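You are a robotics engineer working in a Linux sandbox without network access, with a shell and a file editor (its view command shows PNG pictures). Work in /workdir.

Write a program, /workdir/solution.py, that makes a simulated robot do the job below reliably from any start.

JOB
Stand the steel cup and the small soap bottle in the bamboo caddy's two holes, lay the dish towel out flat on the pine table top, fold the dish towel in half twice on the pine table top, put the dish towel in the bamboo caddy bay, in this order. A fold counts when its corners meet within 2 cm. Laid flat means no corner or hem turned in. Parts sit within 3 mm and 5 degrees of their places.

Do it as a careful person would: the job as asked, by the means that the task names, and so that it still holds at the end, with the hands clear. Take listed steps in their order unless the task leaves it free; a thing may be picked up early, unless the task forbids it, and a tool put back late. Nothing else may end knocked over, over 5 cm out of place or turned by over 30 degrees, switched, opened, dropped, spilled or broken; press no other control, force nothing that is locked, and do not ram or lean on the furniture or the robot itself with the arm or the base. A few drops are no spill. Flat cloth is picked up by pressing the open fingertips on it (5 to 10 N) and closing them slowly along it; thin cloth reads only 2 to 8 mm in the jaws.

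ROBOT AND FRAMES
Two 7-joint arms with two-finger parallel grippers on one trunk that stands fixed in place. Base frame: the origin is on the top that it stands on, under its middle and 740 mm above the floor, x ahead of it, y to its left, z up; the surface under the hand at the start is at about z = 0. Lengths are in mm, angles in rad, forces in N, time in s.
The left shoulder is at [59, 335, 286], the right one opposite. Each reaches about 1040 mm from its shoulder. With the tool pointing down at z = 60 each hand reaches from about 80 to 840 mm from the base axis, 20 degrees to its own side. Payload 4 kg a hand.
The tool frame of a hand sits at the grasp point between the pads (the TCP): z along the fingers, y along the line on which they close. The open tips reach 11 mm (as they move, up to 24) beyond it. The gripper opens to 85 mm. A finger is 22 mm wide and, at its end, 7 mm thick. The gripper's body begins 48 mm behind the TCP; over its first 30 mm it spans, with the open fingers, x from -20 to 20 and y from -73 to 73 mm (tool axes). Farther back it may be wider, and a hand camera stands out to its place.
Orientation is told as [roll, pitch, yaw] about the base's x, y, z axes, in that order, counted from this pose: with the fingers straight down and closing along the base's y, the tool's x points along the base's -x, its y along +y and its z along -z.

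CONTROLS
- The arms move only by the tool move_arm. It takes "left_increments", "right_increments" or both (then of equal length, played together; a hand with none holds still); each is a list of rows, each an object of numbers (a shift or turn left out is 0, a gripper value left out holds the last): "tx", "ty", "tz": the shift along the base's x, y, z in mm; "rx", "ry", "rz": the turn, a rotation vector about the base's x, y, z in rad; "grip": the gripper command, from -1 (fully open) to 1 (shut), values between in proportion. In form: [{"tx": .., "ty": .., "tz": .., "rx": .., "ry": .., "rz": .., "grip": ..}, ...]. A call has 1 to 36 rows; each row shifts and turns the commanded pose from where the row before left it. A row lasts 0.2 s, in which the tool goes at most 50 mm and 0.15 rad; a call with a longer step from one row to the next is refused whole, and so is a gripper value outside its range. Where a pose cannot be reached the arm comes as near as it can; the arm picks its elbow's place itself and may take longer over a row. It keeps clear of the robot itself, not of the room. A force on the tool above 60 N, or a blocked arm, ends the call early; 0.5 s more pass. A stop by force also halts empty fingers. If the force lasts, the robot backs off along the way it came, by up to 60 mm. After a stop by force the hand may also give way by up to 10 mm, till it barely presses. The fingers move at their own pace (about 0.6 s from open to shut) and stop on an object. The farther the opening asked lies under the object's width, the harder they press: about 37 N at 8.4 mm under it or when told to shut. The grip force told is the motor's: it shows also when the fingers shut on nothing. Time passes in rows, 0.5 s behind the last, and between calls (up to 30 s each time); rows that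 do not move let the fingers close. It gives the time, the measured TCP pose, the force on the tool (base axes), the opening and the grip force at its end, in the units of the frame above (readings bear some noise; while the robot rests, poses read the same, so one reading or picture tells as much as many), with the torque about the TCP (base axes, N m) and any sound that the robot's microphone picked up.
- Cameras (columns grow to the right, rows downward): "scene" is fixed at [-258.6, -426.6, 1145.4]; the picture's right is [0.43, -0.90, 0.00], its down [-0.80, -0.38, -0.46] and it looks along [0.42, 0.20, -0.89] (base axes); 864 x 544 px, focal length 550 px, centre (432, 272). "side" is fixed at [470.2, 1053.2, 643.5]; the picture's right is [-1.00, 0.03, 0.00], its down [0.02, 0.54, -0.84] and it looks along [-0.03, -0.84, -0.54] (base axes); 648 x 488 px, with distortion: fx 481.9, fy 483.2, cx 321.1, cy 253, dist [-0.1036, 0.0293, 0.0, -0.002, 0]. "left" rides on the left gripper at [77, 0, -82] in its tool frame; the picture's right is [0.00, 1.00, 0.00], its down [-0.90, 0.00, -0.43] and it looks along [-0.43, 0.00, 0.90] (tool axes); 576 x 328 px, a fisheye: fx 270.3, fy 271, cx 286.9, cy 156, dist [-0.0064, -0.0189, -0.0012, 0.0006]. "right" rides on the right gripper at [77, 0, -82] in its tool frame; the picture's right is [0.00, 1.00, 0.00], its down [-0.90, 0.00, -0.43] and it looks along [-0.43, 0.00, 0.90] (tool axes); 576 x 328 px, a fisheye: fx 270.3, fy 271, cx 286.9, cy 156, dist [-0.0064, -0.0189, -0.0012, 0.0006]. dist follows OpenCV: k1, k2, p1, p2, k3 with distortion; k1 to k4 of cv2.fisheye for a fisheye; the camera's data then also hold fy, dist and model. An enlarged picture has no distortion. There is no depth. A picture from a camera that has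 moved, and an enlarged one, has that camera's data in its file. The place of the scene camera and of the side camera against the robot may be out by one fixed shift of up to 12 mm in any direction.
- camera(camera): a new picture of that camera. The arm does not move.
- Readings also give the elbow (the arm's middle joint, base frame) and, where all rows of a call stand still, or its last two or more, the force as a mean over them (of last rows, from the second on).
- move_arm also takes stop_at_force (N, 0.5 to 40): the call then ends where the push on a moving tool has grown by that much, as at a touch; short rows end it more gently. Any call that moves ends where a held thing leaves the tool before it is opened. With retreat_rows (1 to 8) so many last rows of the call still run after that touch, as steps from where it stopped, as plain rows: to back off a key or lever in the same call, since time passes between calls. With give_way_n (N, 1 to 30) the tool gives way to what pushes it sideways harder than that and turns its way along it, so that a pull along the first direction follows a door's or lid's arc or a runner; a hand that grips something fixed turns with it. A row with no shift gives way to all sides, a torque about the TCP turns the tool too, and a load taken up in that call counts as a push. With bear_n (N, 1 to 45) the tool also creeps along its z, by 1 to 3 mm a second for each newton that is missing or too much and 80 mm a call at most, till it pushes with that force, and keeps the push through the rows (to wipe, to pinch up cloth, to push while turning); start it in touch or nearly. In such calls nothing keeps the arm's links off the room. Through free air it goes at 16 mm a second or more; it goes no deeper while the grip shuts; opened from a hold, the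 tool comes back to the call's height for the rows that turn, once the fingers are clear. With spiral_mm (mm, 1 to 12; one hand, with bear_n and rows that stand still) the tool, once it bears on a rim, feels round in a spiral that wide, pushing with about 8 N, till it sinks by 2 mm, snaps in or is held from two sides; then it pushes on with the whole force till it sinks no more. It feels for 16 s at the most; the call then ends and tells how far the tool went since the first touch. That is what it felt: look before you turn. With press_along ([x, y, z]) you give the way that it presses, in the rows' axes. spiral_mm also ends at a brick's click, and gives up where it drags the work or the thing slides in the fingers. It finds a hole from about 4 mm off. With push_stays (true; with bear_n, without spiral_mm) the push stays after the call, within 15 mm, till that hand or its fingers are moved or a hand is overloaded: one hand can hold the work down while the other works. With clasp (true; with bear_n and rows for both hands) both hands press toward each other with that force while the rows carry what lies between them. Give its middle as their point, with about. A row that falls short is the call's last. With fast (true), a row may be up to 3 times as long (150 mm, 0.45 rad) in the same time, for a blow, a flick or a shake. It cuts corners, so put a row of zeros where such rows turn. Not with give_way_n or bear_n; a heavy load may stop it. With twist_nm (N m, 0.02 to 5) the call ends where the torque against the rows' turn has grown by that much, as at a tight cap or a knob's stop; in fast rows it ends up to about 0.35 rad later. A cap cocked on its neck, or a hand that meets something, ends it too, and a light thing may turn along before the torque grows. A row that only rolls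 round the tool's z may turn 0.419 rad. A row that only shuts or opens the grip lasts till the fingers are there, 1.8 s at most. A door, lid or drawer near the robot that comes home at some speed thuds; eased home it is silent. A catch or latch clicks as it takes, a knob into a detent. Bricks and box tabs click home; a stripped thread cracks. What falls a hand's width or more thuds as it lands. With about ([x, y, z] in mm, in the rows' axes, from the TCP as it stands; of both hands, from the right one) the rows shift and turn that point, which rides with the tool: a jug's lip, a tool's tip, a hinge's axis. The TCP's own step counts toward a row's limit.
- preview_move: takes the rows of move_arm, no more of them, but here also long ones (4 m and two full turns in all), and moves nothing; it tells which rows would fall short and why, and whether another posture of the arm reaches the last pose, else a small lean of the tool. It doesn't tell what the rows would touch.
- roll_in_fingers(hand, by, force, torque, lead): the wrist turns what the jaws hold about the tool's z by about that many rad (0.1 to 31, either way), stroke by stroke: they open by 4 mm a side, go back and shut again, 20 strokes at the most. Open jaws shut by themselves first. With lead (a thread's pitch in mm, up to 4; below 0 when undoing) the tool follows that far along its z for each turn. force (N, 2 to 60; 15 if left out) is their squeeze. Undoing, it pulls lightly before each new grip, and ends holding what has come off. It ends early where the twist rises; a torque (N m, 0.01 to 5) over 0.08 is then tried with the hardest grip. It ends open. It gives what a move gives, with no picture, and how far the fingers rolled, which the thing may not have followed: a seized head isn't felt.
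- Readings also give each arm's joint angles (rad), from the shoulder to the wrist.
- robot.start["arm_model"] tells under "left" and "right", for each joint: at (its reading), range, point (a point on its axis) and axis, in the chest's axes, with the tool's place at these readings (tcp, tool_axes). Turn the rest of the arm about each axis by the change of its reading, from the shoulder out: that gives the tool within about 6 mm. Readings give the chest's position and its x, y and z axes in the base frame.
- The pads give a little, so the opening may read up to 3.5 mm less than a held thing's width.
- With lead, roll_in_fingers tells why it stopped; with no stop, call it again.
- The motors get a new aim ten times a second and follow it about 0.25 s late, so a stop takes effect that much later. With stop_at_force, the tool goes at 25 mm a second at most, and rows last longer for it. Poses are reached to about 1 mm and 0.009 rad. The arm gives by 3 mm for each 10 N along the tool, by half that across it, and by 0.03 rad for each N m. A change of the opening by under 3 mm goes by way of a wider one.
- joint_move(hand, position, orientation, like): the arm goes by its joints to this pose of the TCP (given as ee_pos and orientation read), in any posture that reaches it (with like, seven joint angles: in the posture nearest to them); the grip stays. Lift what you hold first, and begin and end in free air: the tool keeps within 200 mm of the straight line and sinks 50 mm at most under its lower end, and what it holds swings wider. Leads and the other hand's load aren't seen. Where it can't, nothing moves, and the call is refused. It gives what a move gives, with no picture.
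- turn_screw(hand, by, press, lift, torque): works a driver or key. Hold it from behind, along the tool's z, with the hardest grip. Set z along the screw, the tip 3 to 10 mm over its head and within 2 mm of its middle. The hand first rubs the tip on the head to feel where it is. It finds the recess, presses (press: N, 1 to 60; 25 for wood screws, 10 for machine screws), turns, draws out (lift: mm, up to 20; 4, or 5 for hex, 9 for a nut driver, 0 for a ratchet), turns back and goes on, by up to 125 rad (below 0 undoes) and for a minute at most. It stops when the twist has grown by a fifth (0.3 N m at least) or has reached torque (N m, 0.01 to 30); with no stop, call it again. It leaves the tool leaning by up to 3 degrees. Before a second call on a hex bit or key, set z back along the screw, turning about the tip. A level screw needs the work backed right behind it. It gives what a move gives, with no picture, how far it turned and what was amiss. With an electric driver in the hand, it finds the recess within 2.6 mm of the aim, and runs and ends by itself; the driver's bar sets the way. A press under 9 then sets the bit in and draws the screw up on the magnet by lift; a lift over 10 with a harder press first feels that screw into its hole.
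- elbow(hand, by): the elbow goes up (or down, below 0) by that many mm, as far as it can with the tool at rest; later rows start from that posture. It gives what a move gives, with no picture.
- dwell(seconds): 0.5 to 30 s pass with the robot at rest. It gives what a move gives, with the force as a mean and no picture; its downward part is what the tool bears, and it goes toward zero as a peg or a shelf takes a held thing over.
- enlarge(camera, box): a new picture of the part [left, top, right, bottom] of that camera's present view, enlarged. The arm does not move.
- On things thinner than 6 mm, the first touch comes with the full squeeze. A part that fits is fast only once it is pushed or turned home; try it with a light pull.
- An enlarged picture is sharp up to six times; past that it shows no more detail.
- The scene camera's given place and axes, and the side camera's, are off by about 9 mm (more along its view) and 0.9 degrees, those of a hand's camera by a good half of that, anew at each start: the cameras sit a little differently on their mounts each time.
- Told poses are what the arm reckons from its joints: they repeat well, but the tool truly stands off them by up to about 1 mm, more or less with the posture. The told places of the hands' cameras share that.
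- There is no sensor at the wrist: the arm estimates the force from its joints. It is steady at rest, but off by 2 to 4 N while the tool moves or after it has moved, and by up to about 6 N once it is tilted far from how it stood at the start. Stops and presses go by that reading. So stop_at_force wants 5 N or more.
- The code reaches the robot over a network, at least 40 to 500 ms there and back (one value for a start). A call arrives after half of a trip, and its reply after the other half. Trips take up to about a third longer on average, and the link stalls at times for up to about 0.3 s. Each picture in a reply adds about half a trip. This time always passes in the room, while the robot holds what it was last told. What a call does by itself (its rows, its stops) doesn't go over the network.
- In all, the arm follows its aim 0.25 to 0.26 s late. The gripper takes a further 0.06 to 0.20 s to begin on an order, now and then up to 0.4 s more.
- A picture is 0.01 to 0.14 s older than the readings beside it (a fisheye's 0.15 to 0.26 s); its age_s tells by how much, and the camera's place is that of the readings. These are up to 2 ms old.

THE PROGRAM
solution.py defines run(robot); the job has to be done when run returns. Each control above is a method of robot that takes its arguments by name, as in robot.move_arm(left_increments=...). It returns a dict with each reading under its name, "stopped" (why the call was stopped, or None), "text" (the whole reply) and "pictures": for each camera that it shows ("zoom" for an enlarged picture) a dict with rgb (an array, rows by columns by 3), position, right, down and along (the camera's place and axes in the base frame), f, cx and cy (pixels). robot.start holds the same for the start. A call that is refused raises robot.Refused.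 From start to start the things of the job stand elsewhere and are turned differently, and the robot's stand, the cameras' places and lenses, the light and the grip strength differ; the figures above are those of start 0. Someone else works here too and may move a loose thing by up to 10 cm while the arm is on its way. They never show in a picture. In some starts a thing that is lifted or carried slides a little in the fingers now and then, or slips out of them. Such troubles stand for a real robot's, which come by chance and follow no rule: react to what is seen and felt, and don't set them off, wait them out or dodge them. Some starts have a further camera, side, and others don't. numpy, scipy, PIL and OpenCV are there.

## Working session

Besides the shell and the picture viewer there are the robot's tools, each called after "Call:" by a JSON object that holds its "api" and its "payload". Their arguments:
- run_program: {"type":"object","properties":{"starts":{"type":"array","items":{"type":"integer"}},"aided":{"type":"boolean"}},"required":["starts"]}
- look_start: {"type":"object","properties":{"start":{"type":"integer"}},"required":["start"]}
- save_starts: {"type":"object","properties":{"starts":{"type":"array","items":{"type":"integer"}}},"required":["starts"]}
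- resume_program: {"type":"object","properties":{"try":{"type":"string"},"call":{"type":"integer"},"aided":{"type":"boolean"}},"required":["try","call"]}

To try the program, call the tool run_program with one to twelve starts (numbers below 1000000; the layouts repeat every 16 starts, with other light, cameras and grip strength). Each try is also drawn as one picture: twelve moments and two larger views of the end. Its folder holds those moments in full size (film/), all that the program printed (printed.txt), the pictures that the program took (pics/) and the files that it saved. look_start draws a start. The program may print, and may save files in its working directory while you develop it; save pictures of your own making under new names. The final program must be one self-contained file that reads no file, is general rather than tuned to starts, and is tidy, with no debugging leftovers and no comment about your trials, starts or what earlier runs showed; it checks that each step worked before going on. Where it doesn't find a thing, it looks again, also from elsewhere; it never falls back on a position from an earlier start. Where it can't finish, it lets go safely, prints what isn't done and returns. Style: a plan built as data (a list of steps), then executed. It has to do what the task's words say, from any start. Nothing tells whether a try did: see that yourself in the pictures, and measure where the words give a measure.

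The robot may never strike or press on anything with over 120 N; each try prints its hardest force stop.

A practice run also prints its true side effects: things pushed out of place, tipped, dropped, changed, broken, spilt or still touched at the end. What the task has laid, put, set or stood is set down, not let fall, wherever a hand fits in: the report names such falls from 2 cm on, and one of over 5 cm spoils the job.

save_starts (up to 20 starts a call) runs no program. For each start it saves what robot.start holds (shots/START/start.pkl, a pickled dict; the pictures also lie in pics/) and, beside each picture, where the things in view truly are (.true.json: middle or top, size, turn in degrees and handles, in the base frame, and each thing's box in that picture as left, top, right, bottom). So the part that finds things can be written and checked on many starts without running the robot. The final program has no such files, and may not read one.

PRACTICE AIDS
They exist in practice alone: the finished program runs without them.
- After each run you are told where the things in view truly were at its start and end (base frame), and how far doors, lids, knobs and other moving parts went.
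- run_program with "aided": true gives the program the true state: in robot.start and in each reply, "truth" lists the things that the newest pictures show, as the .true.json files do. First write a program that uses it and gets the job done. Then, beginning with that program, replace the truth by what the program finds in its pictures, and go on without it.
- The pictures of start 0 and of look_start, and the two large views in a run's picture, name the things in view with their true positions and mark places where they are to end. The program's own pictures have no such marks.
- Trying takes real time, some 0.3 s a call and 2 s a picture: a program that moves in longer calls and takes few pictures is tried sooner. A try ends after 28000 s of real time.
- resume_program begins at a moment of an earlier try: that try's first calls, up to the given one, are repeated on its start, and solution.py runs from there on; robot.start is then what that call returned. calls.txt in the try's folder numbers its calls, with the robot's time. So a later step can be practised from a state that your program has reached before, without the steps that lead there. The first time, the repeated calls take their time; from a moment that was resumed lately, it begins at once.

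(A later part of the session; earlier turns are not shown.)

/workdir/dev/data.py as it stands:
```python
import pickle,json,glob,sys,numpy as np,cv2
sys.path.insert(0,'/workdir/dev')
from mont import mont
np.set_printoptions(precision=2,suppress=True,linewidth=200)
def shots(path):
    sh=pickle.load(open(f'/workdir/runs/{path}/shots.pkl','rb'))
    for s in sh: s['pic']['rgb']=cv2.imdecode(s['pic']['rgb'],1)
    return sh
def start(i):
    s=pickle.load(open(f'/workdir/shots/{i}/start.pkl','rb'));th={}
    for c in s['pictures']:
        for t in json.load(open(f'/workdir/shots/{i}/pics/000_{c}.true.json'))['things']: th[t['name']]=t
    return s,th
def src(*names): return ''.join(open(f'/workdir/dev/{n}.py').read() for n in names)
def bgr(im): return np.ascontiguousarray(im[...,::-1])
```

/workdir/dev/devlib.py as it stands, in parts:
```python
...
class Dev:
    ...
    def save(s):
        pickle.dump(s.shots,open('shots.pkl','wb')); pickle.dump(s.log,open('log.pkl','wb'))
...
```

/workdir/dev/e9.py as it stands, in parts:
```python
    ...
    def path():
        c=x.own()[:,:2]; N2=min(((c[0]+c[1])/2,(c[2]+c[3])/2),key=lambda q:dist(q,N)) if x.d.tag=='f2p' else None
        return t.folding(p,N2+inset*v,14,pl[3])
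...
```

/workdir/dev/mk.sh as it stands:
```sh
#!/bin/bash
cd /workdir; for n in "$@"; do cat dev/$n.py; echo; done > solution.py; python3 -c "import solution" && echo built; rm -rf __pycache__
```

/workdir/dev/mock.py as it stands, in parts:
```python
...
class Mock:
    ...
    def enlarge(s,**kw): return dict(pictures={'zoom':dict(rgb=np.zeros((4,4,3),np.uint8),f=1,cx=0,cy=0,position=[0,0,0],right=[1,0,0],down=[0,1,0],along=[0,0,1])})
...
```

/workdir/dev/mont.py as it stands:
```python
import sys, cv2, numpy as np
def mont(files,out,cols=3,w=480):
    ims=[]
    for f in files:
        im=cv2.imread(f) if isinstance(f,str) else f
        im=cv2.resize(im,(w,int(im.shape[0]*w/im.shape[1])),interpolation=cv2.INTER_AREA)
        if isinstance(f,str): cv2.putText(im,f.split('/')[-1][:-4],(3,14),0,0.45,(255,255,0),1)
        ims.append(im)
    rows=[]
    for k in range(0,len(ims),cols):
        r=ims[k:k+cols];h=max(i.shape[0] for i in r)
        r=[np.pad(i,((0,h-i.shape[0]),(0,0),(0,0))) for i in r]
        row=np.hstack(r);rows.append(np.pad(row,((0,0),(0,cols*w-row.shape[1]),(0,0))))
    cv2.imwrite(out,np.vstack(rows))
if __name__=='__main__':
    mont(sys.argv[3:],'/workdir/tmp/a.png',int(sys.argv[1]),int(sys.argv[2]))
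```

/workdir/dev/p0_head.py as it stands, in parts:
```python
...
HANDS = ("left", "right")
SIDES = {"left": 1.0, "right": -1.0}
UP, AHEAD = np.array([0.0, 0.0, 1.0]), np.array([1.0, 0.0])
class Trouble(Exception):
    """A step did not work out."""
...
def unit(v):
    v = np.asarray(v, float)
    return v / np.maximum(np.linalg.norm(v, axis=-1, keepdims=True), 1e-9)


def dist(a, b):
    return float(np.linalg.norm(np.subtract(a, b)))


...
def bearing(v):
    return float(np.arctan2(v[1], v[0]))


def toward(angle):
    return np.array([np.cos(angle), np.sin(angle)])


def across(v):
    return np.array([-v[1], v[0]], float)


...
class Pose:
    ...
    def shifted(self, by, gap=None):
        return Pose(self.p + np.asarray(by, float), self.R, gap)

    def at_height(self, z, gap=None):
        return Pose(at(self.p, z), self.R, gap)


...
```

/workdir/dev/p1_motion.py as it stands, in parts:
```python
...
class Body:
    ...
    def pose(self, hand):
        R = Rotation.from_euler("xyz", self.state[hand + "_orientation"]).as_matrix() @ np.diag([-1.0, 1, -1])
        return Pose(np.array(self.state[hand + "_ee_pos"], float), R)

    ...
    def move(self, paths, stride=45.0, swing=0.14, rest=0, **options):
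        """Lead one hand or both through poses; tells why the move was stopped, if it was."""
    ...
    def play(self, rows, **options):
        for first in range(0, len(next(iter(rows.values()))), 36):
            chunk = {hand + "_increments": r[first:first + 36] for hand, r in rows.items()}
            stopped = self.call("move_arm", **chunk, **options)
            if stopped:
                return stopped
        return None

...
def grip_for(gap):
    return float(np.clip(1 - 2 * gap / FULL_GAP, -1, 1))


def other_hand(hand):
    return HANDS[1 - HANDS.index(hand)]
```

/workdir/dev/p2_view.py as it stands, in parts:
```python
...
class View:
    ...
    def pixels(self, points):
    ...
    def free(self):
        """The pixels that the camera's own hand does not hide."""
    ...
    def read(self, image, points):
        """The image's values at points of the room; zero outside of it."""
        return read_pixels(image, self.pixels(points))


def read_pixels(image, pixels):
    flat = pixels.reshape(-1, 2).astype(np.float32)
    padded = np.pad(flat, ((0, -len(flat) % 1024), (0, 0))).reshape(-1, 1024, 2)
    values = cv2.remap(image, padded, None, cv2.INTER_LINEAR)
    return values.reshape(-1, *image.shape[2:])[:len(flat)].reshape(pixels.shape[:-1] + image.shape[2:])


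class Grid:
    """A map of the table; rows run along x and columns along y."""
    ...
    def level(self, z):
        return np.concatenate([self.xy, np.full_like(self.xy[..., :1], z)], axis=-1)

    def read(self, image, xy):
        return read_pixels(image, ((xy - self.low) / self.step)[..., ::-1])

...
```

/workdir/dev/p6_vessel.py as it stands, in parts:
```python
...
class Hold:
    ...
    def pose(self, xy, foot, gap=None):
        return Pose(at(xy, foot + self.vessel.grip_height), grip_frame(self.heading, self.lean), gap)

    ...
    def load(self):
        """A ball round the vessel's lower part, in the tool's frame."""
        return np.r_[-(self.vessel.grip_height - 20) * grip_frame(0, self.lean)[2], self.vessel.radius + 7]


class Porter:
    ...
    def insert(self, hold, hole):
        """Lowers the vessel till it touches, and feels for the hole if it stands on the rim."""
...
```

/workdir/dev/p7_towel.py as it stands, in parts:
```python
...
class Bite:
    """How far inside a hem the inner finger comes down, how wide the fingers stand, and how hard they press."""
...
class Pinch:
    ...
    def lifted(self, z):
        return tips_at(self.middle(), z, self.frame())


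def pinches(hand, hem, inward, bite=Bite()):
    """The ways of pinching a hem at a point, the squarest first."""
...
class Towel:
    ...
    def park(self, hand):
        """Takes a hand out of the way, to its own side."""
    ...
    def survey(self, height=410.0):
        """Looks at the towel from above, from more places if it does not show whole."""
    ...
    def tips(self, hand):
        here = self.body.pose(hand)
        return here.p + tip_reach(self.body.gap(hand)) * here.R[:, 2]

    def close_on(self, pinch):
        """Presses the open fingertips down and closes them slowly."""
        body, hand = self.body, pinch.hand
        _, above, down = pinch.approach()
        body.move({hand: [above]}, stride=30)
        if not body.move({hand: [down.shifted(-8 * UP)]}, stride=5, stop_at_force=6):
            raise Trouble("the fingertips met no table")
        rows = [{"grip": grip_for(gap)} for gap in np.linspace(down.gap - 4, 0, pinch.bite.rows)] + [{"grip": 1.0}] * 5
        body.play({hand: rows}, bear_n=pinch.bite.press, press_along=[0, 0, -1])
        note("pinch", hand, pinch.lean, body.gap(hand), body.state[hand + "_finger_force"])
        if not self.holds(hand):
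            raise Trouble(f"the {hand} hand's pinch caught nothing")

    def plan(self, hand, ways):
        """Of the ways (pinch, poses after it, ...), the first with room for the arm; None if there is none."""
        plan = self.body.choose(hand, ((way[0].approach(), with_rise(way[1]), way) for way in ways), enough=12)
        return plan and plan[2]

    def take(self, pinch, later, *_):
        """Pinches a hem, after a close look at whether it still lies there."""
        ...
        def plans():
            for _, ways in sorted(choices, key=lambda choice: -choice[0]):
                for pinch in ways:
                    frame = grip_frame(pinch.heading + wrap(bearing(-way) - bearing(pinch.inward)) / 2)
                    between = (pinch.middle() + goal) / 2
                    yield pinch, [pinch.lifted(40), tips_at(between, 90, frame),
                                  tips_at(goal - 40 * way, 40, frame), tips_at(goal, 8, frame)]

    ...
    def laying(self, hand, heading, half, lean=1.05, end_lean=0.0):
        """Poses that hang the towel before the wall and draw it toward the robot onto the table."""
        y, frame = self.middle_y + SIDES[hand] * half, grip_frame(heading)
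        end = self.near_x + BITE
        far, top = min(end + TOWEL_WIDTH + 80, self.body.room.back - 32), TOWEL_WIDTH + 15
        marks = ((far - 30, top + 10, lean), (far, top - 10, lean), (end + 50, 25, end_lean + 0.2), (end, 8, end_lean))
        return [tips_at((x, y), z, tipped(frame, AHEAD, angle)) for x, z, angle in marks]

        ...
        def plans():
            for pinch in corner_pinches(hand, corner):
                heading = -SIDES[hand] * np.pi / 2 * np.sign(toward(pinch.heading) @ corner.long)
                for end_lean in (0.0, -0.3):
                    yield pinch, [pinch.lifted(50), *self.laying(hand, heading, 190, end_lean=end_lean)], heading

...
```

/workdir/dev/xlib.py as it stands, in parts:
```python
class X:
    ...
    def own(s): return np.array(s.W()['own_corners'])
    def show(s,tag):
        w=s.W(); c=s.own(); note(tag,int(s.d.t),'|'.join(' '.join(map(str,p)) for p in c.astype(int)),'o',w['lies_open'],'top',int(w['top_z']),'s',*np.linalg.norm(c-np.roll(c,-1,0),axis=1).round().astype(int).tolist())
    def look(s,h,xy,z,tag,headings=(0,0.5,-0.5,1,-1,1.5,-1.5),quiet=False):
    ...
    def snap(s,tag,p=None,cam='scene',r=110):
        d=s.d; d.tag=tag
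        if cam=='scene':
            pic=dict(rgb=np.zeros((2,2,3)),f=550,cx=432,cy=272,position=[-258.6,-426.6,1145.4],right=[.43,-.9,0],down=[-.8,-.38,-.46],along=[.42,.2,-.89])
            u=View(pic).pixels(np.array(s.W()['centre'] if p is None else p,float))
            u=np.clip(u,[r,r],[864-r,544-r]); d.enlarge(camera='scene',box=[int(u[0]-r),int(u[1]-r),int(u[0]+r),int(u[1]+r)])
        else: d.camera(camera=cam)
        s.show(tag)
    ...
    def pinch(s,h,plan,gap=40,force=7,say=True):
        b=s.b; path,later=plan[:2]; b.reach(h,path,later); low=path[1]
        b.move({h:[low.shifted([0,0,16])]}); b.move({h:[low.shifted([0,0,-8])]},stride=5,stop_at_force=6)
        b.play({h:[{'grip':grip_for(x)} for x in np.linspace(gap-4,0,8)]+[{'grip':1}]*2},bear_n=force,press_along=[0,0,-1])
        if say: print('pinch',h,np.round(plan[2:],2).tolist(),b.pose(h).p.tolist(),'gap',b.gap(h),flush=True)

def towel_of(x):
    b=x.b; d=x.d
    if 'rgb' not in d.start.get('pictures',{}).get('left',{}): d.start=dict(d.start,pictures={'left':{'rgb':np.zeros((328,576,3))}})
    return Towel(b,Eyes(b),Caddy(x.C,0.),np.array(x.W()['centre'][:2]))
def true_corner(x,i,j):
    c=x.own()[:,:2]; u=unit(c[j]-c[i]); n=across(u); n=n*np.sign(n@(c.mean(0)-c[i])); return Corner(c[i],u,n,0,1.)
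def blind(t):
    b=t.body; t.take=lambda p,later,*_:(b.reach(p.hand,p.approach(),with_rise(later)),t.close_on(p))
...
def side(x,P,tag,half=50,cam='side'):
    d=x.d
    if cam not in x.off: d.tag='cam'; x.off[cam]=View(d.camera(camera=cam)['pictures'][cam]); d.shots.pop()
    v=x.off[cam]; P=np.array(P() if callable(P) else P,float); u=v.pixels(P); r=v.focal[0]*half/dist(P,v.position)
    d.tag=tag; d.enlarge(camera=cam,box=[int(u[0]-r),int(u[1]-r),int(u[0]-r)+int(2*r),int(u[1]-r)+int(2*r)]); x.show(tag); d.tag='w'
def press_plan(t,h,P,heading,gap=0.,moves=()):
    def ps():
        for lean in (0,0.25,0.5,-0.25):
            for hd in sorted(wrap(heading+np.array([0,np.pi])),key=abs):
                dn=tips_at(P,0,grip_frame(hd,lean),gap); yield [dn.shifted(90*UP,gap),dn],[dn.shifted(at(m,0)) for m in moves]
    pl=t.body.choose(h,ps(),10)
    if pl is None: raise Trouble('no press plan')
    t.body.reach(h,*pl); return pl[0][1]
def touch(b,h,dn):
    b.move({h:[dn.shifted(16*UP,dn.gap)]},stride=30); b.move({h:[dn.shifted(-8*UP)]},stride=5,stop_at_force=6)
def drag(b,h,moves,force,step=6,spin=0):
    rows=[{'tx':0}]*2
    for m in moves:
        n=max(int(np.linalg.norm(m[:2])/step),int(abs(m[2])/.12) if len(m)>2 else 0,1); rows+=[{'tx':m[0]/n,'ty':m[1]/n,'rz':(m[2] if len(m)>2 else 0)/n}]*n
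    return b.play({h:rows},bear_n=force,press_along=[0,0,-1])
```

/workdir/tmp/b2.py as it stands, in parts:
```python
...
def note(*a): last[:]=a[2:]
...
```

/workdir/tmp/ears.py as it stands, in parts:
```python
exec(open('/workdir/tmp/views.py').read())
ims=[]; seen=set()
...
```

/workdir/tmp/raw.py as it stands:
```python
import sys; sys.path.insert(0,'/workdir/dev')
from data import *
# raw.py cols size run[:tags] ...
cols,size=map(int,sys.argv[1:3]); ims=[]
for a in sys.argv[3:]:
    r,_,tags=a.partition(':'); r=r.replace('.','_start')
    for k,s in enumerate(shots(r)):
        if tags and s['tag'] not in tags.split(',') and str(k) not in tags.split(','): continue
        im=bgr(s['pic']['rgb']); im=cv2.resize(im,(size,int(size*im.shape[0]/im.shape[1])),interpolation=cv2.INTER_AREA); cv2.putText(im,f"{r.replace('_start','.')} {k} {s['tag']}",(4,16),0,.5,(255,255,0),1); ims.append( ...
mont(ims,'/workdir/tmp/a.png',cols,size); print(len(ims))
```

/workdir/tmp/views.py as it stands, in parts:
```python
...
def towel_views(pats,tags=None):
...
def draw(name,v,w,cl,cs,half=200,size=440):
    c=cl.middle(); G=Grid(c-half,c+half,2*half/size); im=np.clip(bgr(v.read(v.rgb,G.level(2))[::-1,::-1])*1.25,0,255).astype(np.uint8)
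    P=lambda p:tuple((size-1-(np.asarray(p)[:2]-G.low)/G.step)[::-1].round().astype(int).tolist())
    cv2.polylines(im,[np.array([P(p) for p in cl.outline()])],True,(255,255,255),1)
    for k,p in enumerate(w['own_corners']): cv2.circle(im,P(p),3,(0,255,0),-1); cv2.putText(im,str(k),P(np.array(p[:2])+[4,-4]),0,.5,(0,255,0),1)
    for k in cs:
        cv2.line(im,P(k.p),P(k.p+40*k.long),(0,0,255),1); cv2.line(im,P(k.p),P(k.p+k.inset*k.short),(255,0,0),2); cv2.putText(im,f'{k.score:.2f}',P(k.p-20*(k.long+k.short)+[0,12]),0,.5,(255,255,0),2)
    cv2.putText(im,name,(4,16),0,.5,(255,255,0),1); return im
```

View /workdir/tmp/a.png

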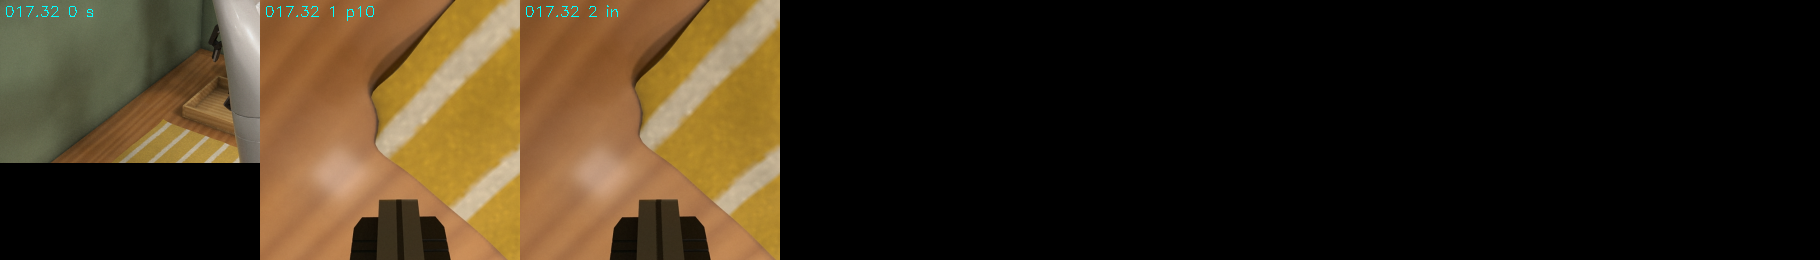

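```bash
cd /workdir && cat > tmp/lg.py <<'E'
import sys; sys.path.insert(0,'/workdir/dev')
from data import *
L=pickle.load(open('/workdir/runs/%s/log.pkl'%sys.argv[1].replace('.','_start'),'rb')); a,b=int(sys.argv[2]),int(sys.argv[3]); hs=sys.argv[4] if len(sys.argv)>4 else 'lr'
for k,l in list(enumerate(L))[a:b or None]:
    s=l['state']
    if 'time_s' not in s: print(k,l['name'],l['tag']); continue
    print(k,l['name'][:5],l['tag'],{x:y for x,y in l['kw'].items() if 'incr' not in x and x not in('position','orientation','like','press_along')},[(x[0],len(y)) for x,y in l['kw'].items() if 'incr' in x],s['time_s'],(s['stopped'] or '')[:70],*[f"|{h[0]} {np.round(s[h+'_ee_pos']).astype(int).tolist()} F{np.round(s[h+'_wrist_force']).astype(int).tolist()} g{s[h+'_finger_gap']},{s[h+'_finger_force']}" for h in('left','right') if h[0] in hs])
    if len(sys.argv)>5: print('   ',s['text'][:int(sys.argv[5])].replace('\n',' / '))
E
python3 tmp/lg.py 017.32 -6 0 l 260
```

```text
16 enlarge in
17 move_ in {} [('l', 3)] 165.1  |l [599, 199, 115] F[1, 1, 0] g0.0,17.8
    time_s: 165.1 / left_ee_pos: [598.6, 198.9, 114.7] / left_orientation: [-0.002, -0.007, 2.355] / left_wrist_force: [0.8, 1.1, -0.1] / left_mean force: [0.88, 1.12, 0.01] / left_torque: [-0.22, 0.13, 0.08] / left_finger_gap: 0.0 / left_finger_force: 17.8 / left_joint angles: [
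18 move_ in {} [('l', 3)] 166.3  |l [598, 200, 40] F[1, 0, -1] g0.0,18.5
    time_s: 166.3 / left_ee_pos: [598.1, 199.5, 40.3] / left_orientation: [0.003, 0.005, 2.355] / left_wrist_force: [1.1, 0.1, -1.1] / left_torque: [0.01, 0.16, 0.09] / left_finger_gap: 0.0 / left_finger_force: 18.5 / left_joint angles: [-0.157, 1.011, -0.754, 1.422, 0.75, 1.00
19 move_ in {'stop_at_force': 6} [('l', 5)] 168.0 stopped in row 5 (left hand): the force on the tool changed by as much |l [598, 199, 26] F[0, 0, 1] g0.0,18.1
    time_s: 168.0 / left_ee_pos: [598.1, 198.8, 26.2] / left_orientation: [0.002, 0.004, 2.356] / left_wrist_force: [0.3, 0.2, 0.6] / left_torque: [-0.1, 0.03, 0.08] / left_finger_gap: 0.0 / left_finger_force: 18.1 / left_joint angles: [-0.145, 1.028, -0.735, 1.428, 0.759, 0.97
20 move_ in {'bear_n': 20} [('l', 18)] 172.2  |l [601, 198, 25] F[-2, 0, 21] g0.0,18.0
    time_s: 172.2 / left_ee_pos: [601.0, 197.9, 25.4] / left_orientation: [-0.001, 0.01, 2.358] / left_wrist_force: [-1.9, 0.5, 20.8] / left_torque: [0.09, 0.3, 0.03] / left_finger_gap: 0.0 / left_finger_force: 18.0 / left_joint angles: [-0.122, 1.014, -0.684, 1.426, 0.717, 0.9
21 move_ in {} [('l', 5)] 173.8  |l [595, 200, 102] F[1, 1, 0] g0.0,18.2
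    time_s: 173.8 / left_ee_pos: [595.2, 200.3, 102.3] / left_orientation: [0.002, -0.007, 2.358] / left_wrist_force: [0.7, 1.4, 0.2] / left_torque: [-0.21, 0.11, 0.05] / left_finger_gap: 0.0 / left_finger_force: 18.2 / left_joint angles: [-0.14, 0.899, -0.731, 1.379, 0.625, 1.
```

```bash
cd /workdir && cat > dev/e16.py <<'E'
def run(robot):
    x=X(robot); b=x.b; d=x.d; t=towel_of(x); blind(t)
    def up(h,tag,R=None):
        b.play({h:[{'tz':10},{'tz':20}]}); b.move({h:[b.pose(h).at_height(115)]},stride=25,rest=1); d.tag=tag; d.enlarge(camera=h,box=[207,70,367,230]); x.show(h+tag)
    try:
        x.snap('s')
        for h,i,inw in (('left',1,unit([-1,-1])),('right',3,unit([1,1]))):
            t.park(other_hand(h))
            for tag,off,force,moves in (('hinge',-12,10,[20*inw,-20*inw]),('D',14,10,[-15*inw,15*inw]),('p35',0,30,[15*inw,-15*inw])):
                dn=press_plan(t,h,x.own()[i,:2]+off*inw,bearing(across(inw))); touch(b,h,dn); drag(b,h,moves,force); up(h,tag)
            # both fingertips down, spread
            for tag,way,mid,g0,g1 in (('spread',inw,2,14,40),('spread2',across(inw),-3,20,45)):
                dn=press_plan(t,h,x.own()[i,:2]+mid*inw,bearing(across(way)),g0); touch(b,h,dn)
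                b.play({h:[{'tx':0}]*2+[{'grip':grip_for(g)} for g in np.linspace(g0,g1,6)[1:]]},bear_n=12,press_along=[0,0,-1]); up(h,tag)
            for tag,way,hem in (('pinchD',inw,-12*inw),('pinchH',np.array([inw[0],0])*2**.5,np.array([-20*np.sign(inw[0]),0]))):
                pl=t.plan(h,((p,[p.lifted(30)]) for p in pinches(h,x.own()[i,:2]+hem,way)))
                t.take(*pl); b.move({h:pl[1]},stride=15,rest=2); b.move({h:[pl[0].lifted(3)]},stride=15); b.play({h:[{'grip':grip_for(g)} for g in (12,24,36,48)]}); up(h,tag)
    except Trouble as e: print('TROUBLE',e)
    finally: d.save(); print(open('notes.txt').read())
E
dev/mk.sh p0_head p1_motion p2_view p3_find p4_cloth p5_eyes p6_vessel p7_towel devlib xlib e16
```

```text
built
```

Call:
{"api": "resume_program", "payload": {"try": "014_start32", "call": 51, "aided": true}}

```text
start 32: the program ran to its end; ended at 338 s after 119 calls; force stops 0; side effects: none; picture: runs/018_start32/film.png
truly, at the start (base frame, mm): steel brush cup middle [531.0, -520.0, 43.0], turned -88.0 degrees; small soap bottle middle [174.0, -535.0, 59.0], turned -99.0 degrees; dish towel middle [457.0, 392.0, 24.0], its own corners [[326.0, 427.0, 3.0], [436.0, 393.0, 2.0], [599.0, 332.0, 15.0], [430.0, 287.0, 1.0]], 24% lying open; pine table top top [348.0, -25.0, 0.0], turned -90.0 degrees; bamboo caddy bay top [444.0, -345.0, 6.0], turned -90.0 degrees; bamboo caddy middle [408.0, -345.0, 20.0], turned -90.0 degrees
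truly, at the end (base frame, mm): steel brush cup middle [531.0, -520.0, 43.0], turned -88.0 degrees; small soap bottle middle [174.0, -535.0, 59.0], turned -99.0 degrees; dish towel middle [466.0, 11.0, 1.0], its own corners [[352.0, 238.0, 1.0], [621.0, 192.0, 4.0], [578.0, -214.0, 5.0], [303.0, -156.0, 1.0]], 99% lying open; pine table top top [348.0, -25.0, 0.0], turned -90.0 degrees; bamboo caddy bay top [444.0, -345.0, 6.0], turned -90.0 degrees; bamboo caddy middle [408.0, -345.0, 20.0], turned -90.0 degrees
s 0 325 218 4|596 199 1|611 -199 6|325 -181 1 o 0.98 top 15 s 272 398 287 399
lefthinge 162 325 218 4|596 198 1|611 -199 6|325 -181 1 o 0.98 top 15 s 272 397 287 399
leftD 170 327 223 1|602 202 1|614 -196 6|323 -180 1 o 0.99 top 10 s 276 398 291 403
leftp35 179 327 223 1|602 202 1|614 -196 6|323 -180 1 o 0.99 top 10 s 276 398 291 403
leftspread 188 327 223 1|601 201 1|614 -196 6|323 -180 1 o 0.99 top 10 s 275 397 291 403
leftspread2 200 327 223 1|602 200 1|614 -196 6|323 -180 1 o 0.99 top 10 s 276 396 291 403
pinch left 0 2.8 23.4
leftpinchD 217 342 239 1|605 201 1|624 -182 6|330 -166 1 o 0.99 top 14 s 266 384 294 405
pinch left 0 4.0 4.3
leftpinchH 245 372 262 1|617 219 1|629 -174 5|335 -145 1 o 0.98 top 15 s 249 393 295 409
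righthinge 259 372 262 1|617 219 1|629 -174 5|338 -141 1 o 0.98 top 15 s 249 393 293 404
rightD 267 369 258 1|620 217 1|622 -180 5|330 -149 1 o 0.99 top 14 s 254 397 294 409
rightp35 276 369 258 1|620 217 1|622 -180 5|331 -148 1 o 0.99 top 14 s 254 397 293 408
rightspread 286 369 258 1|620 217 1|622 -180 5|331 -148 1 o 0.99 top 14 s 254 397 293 408
rightspread2 297 369 258 1|620 217 1|622 -180 5|332 -150 1 o 0.99 top 14 s 254 397 292 410
pinch right 0 1.9 23.6
rightpinchD 316 358 246 1|619 211 4|612 -191 6|327 -158 1 o 0.99 top 21 s 263 402 287 405
pinch right 0 5.9 7.4
rightpinchH 337 352 238 1|621 192 4|578 -214 5|303 -156 1 o 0.99 top 21 s 273 408 281 397
```

```bash
cd /workdir && python3 tmp/raw.py 7 260 018.32:hinge,D,p35,spread,spread2,pinchD,pinchH
```

```text
14
```

View /workdir/tmp/a.png

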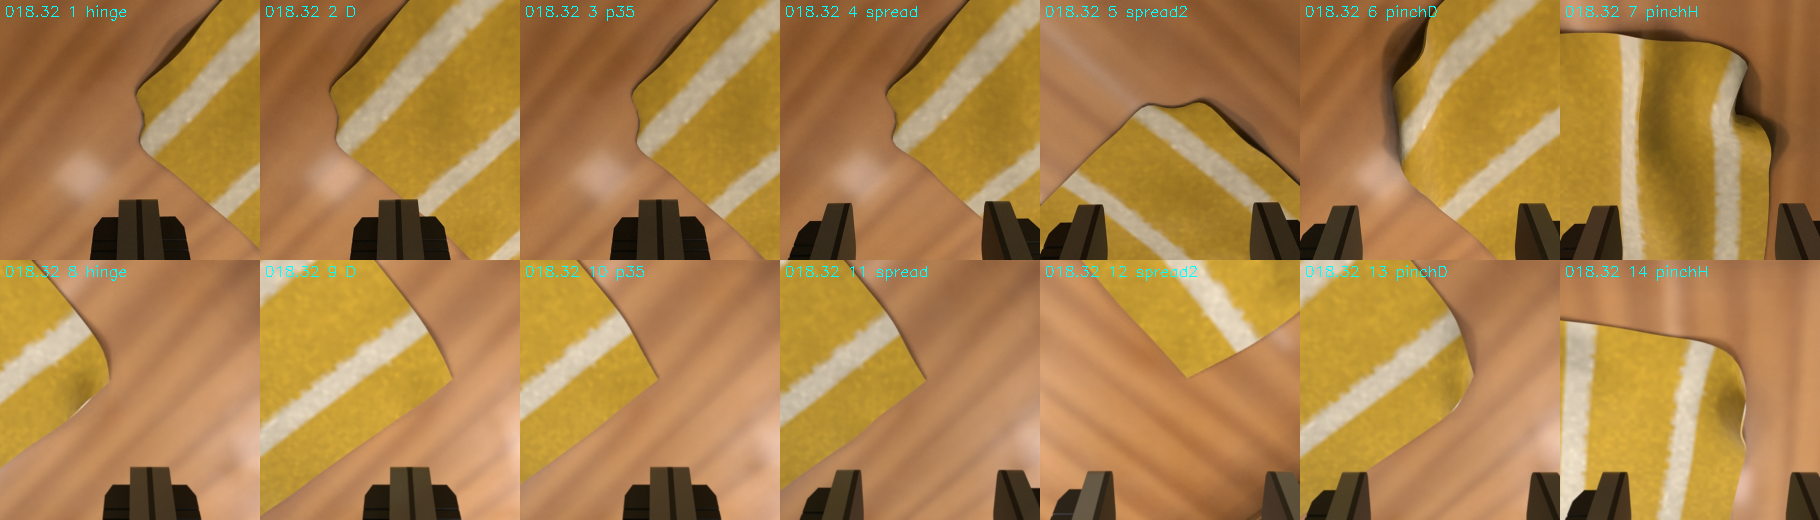

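```bash
cd /workdir && cat > tmp/cz.py <<'E'
exec(open('/workdir/tmp/views.py').read())
# cz.py cols half corner run ...  : close crops round one corner in every hand picture that shows it
cols,half,k=map(int,sys.argv[1:4]); ims=[]
for n,v,w in towel_views([a.replace('.','_start') for a in sys.argv[4:]]):
    c=np.array(w['own_corners'][k])
    if w['lies_open']<.4 or read_pixels(cv2.erode(v.free(),np.ones((41,41)),borderValue=0),v.pixels(c)[None])[0]<.99: continue
    G=Grid(c[:2]-half,c[:2]+half,half/120); im=np.clip(bgr(v.read(v.rgb,G.level(2))[::-1,::-1])*1.25,0,255).astype(np.uint8)[:240,:240].copy(); cv2.circle(im,(120,120),2,(0,255,0),-1)
    cv2.putText(im,n.replace('_start','.')+f' c{k} z{c[2]:.0f}',(2,12),0,.42,(255,255,0),1); ims.append(im)
mont(ims,'/workdir/tmp/a.png',cols,240); print(len(ims))
E
python3 tmp/cz.py 7 60 1 010.5 010.14 010.13 008.0
```

```text
20
```

View /workdir/tmp/a.png

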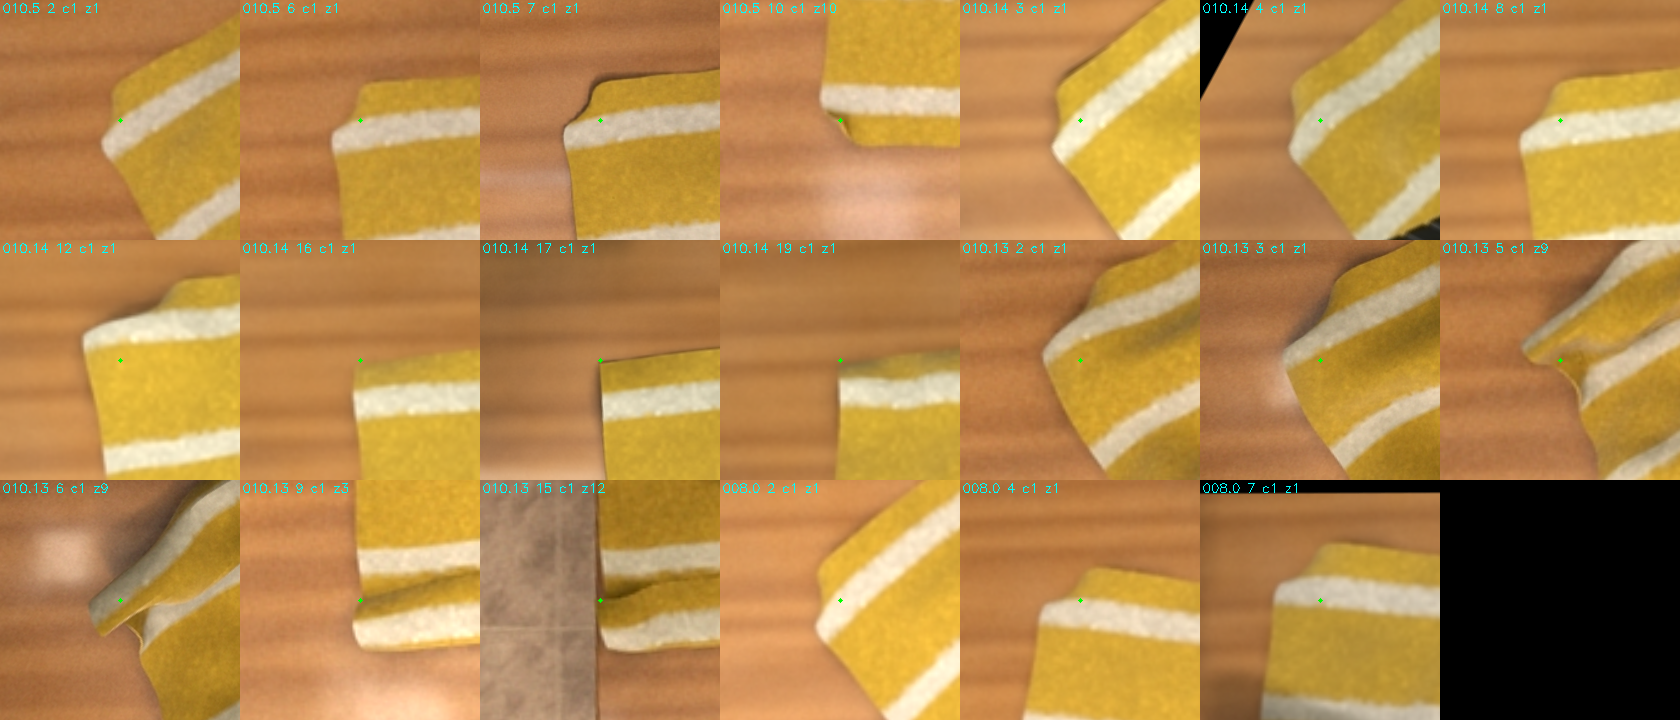

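```bash
cd /workdir && cat >> dev/xlib.py <<'E'
def far_near(x):
    c=x.own()[:,:2]; far,near=((1,2),(0,3)) if c[1,0]+c[2,0]>c[0,0]+c[3,0] else ((0,3),(1,2))
    if c[far[0],1]<c[far[1],1]: far,near=far[::-1],near[::-1]
    return far,near
def xlay(x,t,idx,end_lean,z,bite=Bite(),inset=14):
    """lay toward the robot holding the corners idx (left,right); ends holding"""
    b=x.b; t.park('left'); plans={}
    for h,(i,j) in zip(HANDS,(idx,idx[::-1])):
        k=true_corner(x,i,j)
        def ps():
            for p in pinches(h,k.p+inset*k.long,k.short,bite):
                hd=-SIDES[h]*np.pi/2*np.sign(toward(p.heading)@k.long); yield p,[p.lifted(50),*t.laying(h,hd,205-inset,end_lean=end_lean)],hd
        plans[h]=t.plan(h,ps())
        if plans[h] is None: raise Trouble('no lay plan')
    for h in HANDS: t.take(*plans[h])
    b.move({h:plans[h][1][:1] for h in HANDS},stride=25)
    half=min(dist(*map(t.tips,HANDS))/2-10,195-inset)
    b.move({h:t.laying(h,plans[h][2],half)[:1] for h in HANDS},stride=35)
    b.move({h:[b.pose(h).shifted([0,SIDES[h]*(210-inset-half),0])] for h in HANDS},stride=4,stop_at_force=5.5)
    half=(t.tips('left')[1]-t.tips('right')[1])/2; note('taut',round(2*half))
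    paths={h:t.laying(h,plans[h][2],half-3,end_lean=end_lean)[1:] for h in HANDS}
    for p in paths.values(): p[-1]=p[-1].shifted((z-8)*UP)
    b.move(paths,stride=20,rest=1)
def hand_pics(x,tag,box=(187,40,387,240)):
    x.d.tag=tag
    for h in HANDS: x.d.enlarge(camera=h,box=list(box))
    x.show(tag); x.d.tag='w'
E
python3 - <<'E'
s=open('/workdir/dev/p7_towel.py').read()
s=s.replace('+ [{"grip": 1.0}] * 5','')
open('/workdir/dev/p7_towel.py','w').write(s)
E
cat > dev/e17.py <<'E'
def run(robot):
    x=X(robot); b=x.b; d=x.d; t=towel_of(x); blind(t); way=np.array([-1.,0])
    def sh(*ms,**k): b.move({h:[b.pose(h).shifted(m[:3],m[3] if len(m)>3 else None) for m in ms] for h in HANDS},**k)
    try:
        x.snap('s')
        for var in ('sweep','lean'):
            xlay(x,t,far_near(x)[0],0 if var=='sweep' else .6,5 if var=='sweep' else 10); side(x,t.tips('left'),'held',55)
            if var=='sweep':
                b.play({h:[{'grip':grip_for(g)} for g in (10,20,30)] for h in HANDS}); side(x,t.tips('left'),'open',55)
                sh((-30,0,-1),stride=10); side(x,t.tips('left'),'mid',55); sh((-35,0,0),stride=10); side(x,t.tips('left')+[35,0,0],'out',55); sh((50,0,90,85))
            else:
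                b.play({h:[{'grip':grip_for(g)} for g in (12,25,40,50)] for h in HANDS}); side(x,t.tips('left'),'open',55)
                sh((-30,0,25),stride=15); side(x,t.tips('left')+[30,0,-25],'mid',55); sh((-5,0,60,85))
            hand_pics(x,var); d.tag='end'; t.spot=np.array([450,0]); t.survey(); x.show('end')
    except Trouble as e: print('TROUBLE',e)
    finally: d.save(); print(open('notes.txt').read())
E
dev/mk.sh p0_head p1_motion p2_view p3_find p4_cloth p5_eyes p6_vessel p7_towel devlib xlib e17
```

```text
built
```

Call:
{"api": "resume_program", "payload": {"try": "014_start32", "call": 51, "aided": true}}

```text
start 32: the program ran to its end; ended at 209 s after 32 calls; force stops 0; side effects: none; picture: runs/019_start32/film.png
truly, at the start (base frame, mm): steel brush cup middle [531.0, -520.0, 43.0], turned -88.0 degrees; small soap bottle middle [174.0, -535.0, 59.0], turned -99.0 degrees; dish towel middle [457.0, 392.0, 24.0], its own corners [[326.0, 427.0, 3.0], [436.0, 393.0, 2.0], [599.0, 332.0, 15.0], [430.0, 287.0, 1.0]], 24% lying open; pine table top top [348.0, -25.0, 0.0], turned -90.0 degrees; bamboo caddy bay top [444.0, -345.0, 6.0], turned -90.0 degrees; bamboo caddy middle [408.0, -345.0, 20.0], turned -90.0 degrees
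truly, at the end (base frame, mm): steel brush cup middle [531.0, -520.0, 43.0], turned -88.0 degrees; small soap bottle middle [174.0, -535.0, 59.0], turned -99.0 degrees; dish towel middle [453.0, 37.0, 2.0], its own corners [[589.0, 251.0, 5.0], [364.0, 231.0, 3.0], [304.0, -167.0, 10.0], [594.0, -159.0, 11.0]], 91% lying open; pine table top top [348.0, -25.0, 0.0], turned -90.0 degrees; bamboo caddy bay top [444.0, -345.0, 6.0], turned -90.0 degrees; bamboo caddy middle [408.0, -345.0, 20.0], turned -90.0 degrees
TROUBLE no lay plan
s 0 325 218 4|596 199 1|611 -199 6|325 -181 1 o 0.98 top 15 s 272 398 287 399
pinch left 0 5.9 5.0
pinch right 0 5.3 4.5
taut 380
held 188 589 253 5|368 227 2|353 -181 10|606 -155 11 o 0.87 top 24 s 223 408 254 408
open 195 589 253 5|374 223 3|367 -177 19|606 -155 11 o 0.87 top 19 s 217 400 240 408
mid 196 589 253 5|365 230 3|321 -167 15|602 -157 11 o 0.9 top 18 s 225 400 281 410
out 198 589 251 5|365 230 3|301 -169 4|594 -159 11 o 0.92 top 22 s 225 404 293 410
sweep 199 589 251 5|364 231 3|304 -167 10|594 -159 11 o 0.91 top 22 s 226 403 290 410
end 205 589 251 5|364 231 3|304 -167 10|594 -159 11 o 0.91 top 22 s 226 403 290 410
```

```bash
cd /workdir && python3 tmp/raw.py 5 340 019.32:held,open,mid,out,sweep,lean,end
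```

```text
7
```

View /workdir/tmp/a.png

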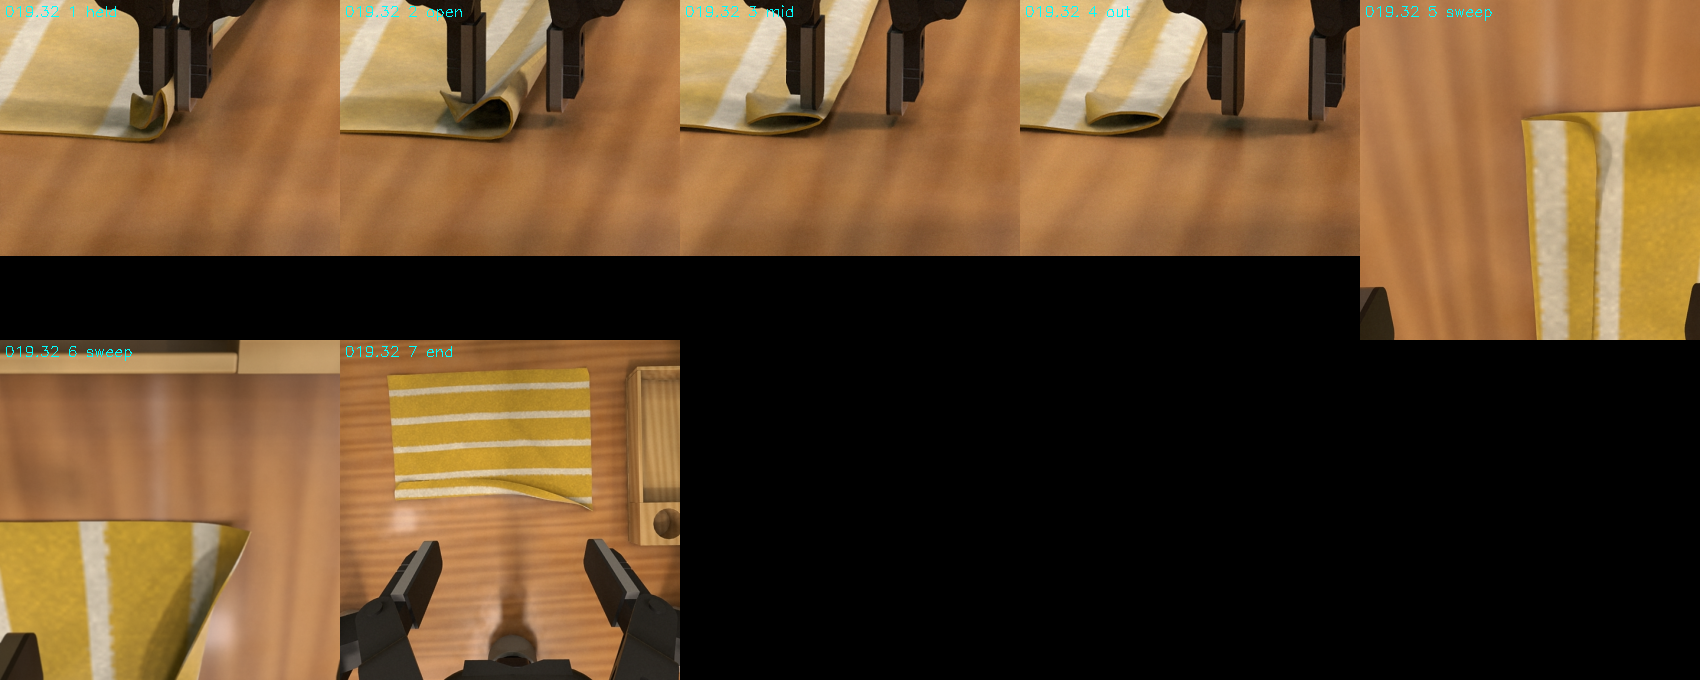

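```bash
cd /workdir && tail -1 runs/019_start32/calls.txt; cat > dev/e18.py <<'E'
def run(robot):
    x=X(robot); b=x.b; d=x.d; t=towel_of(x); blind(t); h='left'
    def up(h,tag):
        b.play({h:[{'tz':10},{'tz':20}]}); b.move({h:[b.pose(h).at_height(115)]},stride=25,rest=1); d.tag=tag; d.enlarge(camera=h,box=[147,0,427,280]); x.show(h+tag)
    try:
        x.snap('s'); c=x.own()
        dn=press_plan(t,h,c[1,:2]+[-6,-35],np.pi/2,moves=[(-80,0)]); touch(b,h,dn); P=c[1]+[-20,0,0]; side(x,P,'t',55)
        for k in range(3): drag(b,h,[(-22,0)],4); side(x,P,'d',55); note(b.force(h),b.pose(h).p)
        up(h,'up'); side(x,x.own()[1],'up',55)
        d.tag='end'; t.spot=np.array([450,0]); t.survey(); x.show('end')
    except Trouble as e: print('TROUBLE',e)
    finally: d.save(); print(open('notes.txt').read())
E
dev/mk.sh p0_head p1_motion p2_view p3_find p4_cloth p5_eyes p6_vessel p7_towel devlib xlib e18
```

```text
83 209.0 s move_arm
built
```

Call:
{"api": "resume_program", "payload": {"try": "019_start32", "call": 83, "aided": true}}

```text
start 32: the program ran to its end; ended at 234 s after 21 calls; force stops 0; side effects: none; picture: runs/020_start32/film.png
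truly, at the start (base frame, mm): steel brush cup middle [531.0, -520.0, 43.0], turned -88.0 degrees; small soap bottle middle [174.0, -535.0, 59.0], turned -99.0 degrees; dish towel middle [457.0, 392.0, 24.0], its own corners [[326.0, 427.0, 3.0], [436.0, 393.0, 2.0], [599.0, 332.0, 15.0], [430.0, 287.0, 1.0]], 24% lying open; pine table top top [348.0, -25.0, 0.0], turned -90.0 degrees; bamboo caddy bay top [444.0, -345.0, 6.0], turned -90.0 degrees; bamboo caddy middle [408.0, -345.0, 20.0], turned -90.0 degrees
truly, at the end (base frame, mm): steel brush cup middle [531.0, -520.0, 43.0], turned -88.0 degrees; small soap bottle middle [174.0, -535.0, 59.0], turned -99.0 degrees; dish towel middle [417.0, 51.0, 1.0], its own corners [[515.0, 283.0, 6.0], [297.0, 232.0, 3.0], [374.0, -169.0, 14.0], [590.0, -117.0, 11.0]], 89% lying open; pine table top top [348.0, -25.0, 0.0], turned -90.0 degrees; bamboo caddy bay top [444.0, -345.0, 6.0], turned -90.0 degrees; bamboo caddy middle [408.0, -345.0, 20.0], turned -90.0 degrees
s 0 589 251 5|364 231 3|304 -167 10|594 -159 11 o 0.91 top 22 s 226 403 290 410
t 221 589 251 5|366 231 3|303 -167 9|594 -159 11 o 0.91 top 22 s 224 403 291 410
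d 223 568 259 6|347 231 3|310 -171 15|595 -149 11 o 0.9 top 19 s 223 404 286 409
[ 2.4 -1.1  4.1] [337.4 195.9  25.9]
d 225 542 271 6|325 231 3|372 -172 18|594 -134 11 o 0.88 top 18 s 221 406 225 408
[ 2.7 -0.2  4.2] [315.8 196.   26.1]
d 227 515 283 6|302 232 3|374 -169 14|590 -117 11 o 0.89 top 14 s 219 408 222 407
[2.3 1.5 7. ] [293.6 196.5  25.8]
leftup 230 515 283 6|297 232 3|374 -169 14|590 -117 11 o 0.89 top 14 s 224 408 222 407
up 230 515 283 6|297 232 3|374 -169 14|590 -117 11 o 0.89 top 14 s 224 408 222 407
end 234 515 283 6|297 232 3|374 -169 14|590 -117 11 o 0.89 top 14 s 224 408 222 407
```

```bash
cd /workdir && python3 tmp/raw.py 7 260 020.32:t,d,up,end
```

```text
7
```

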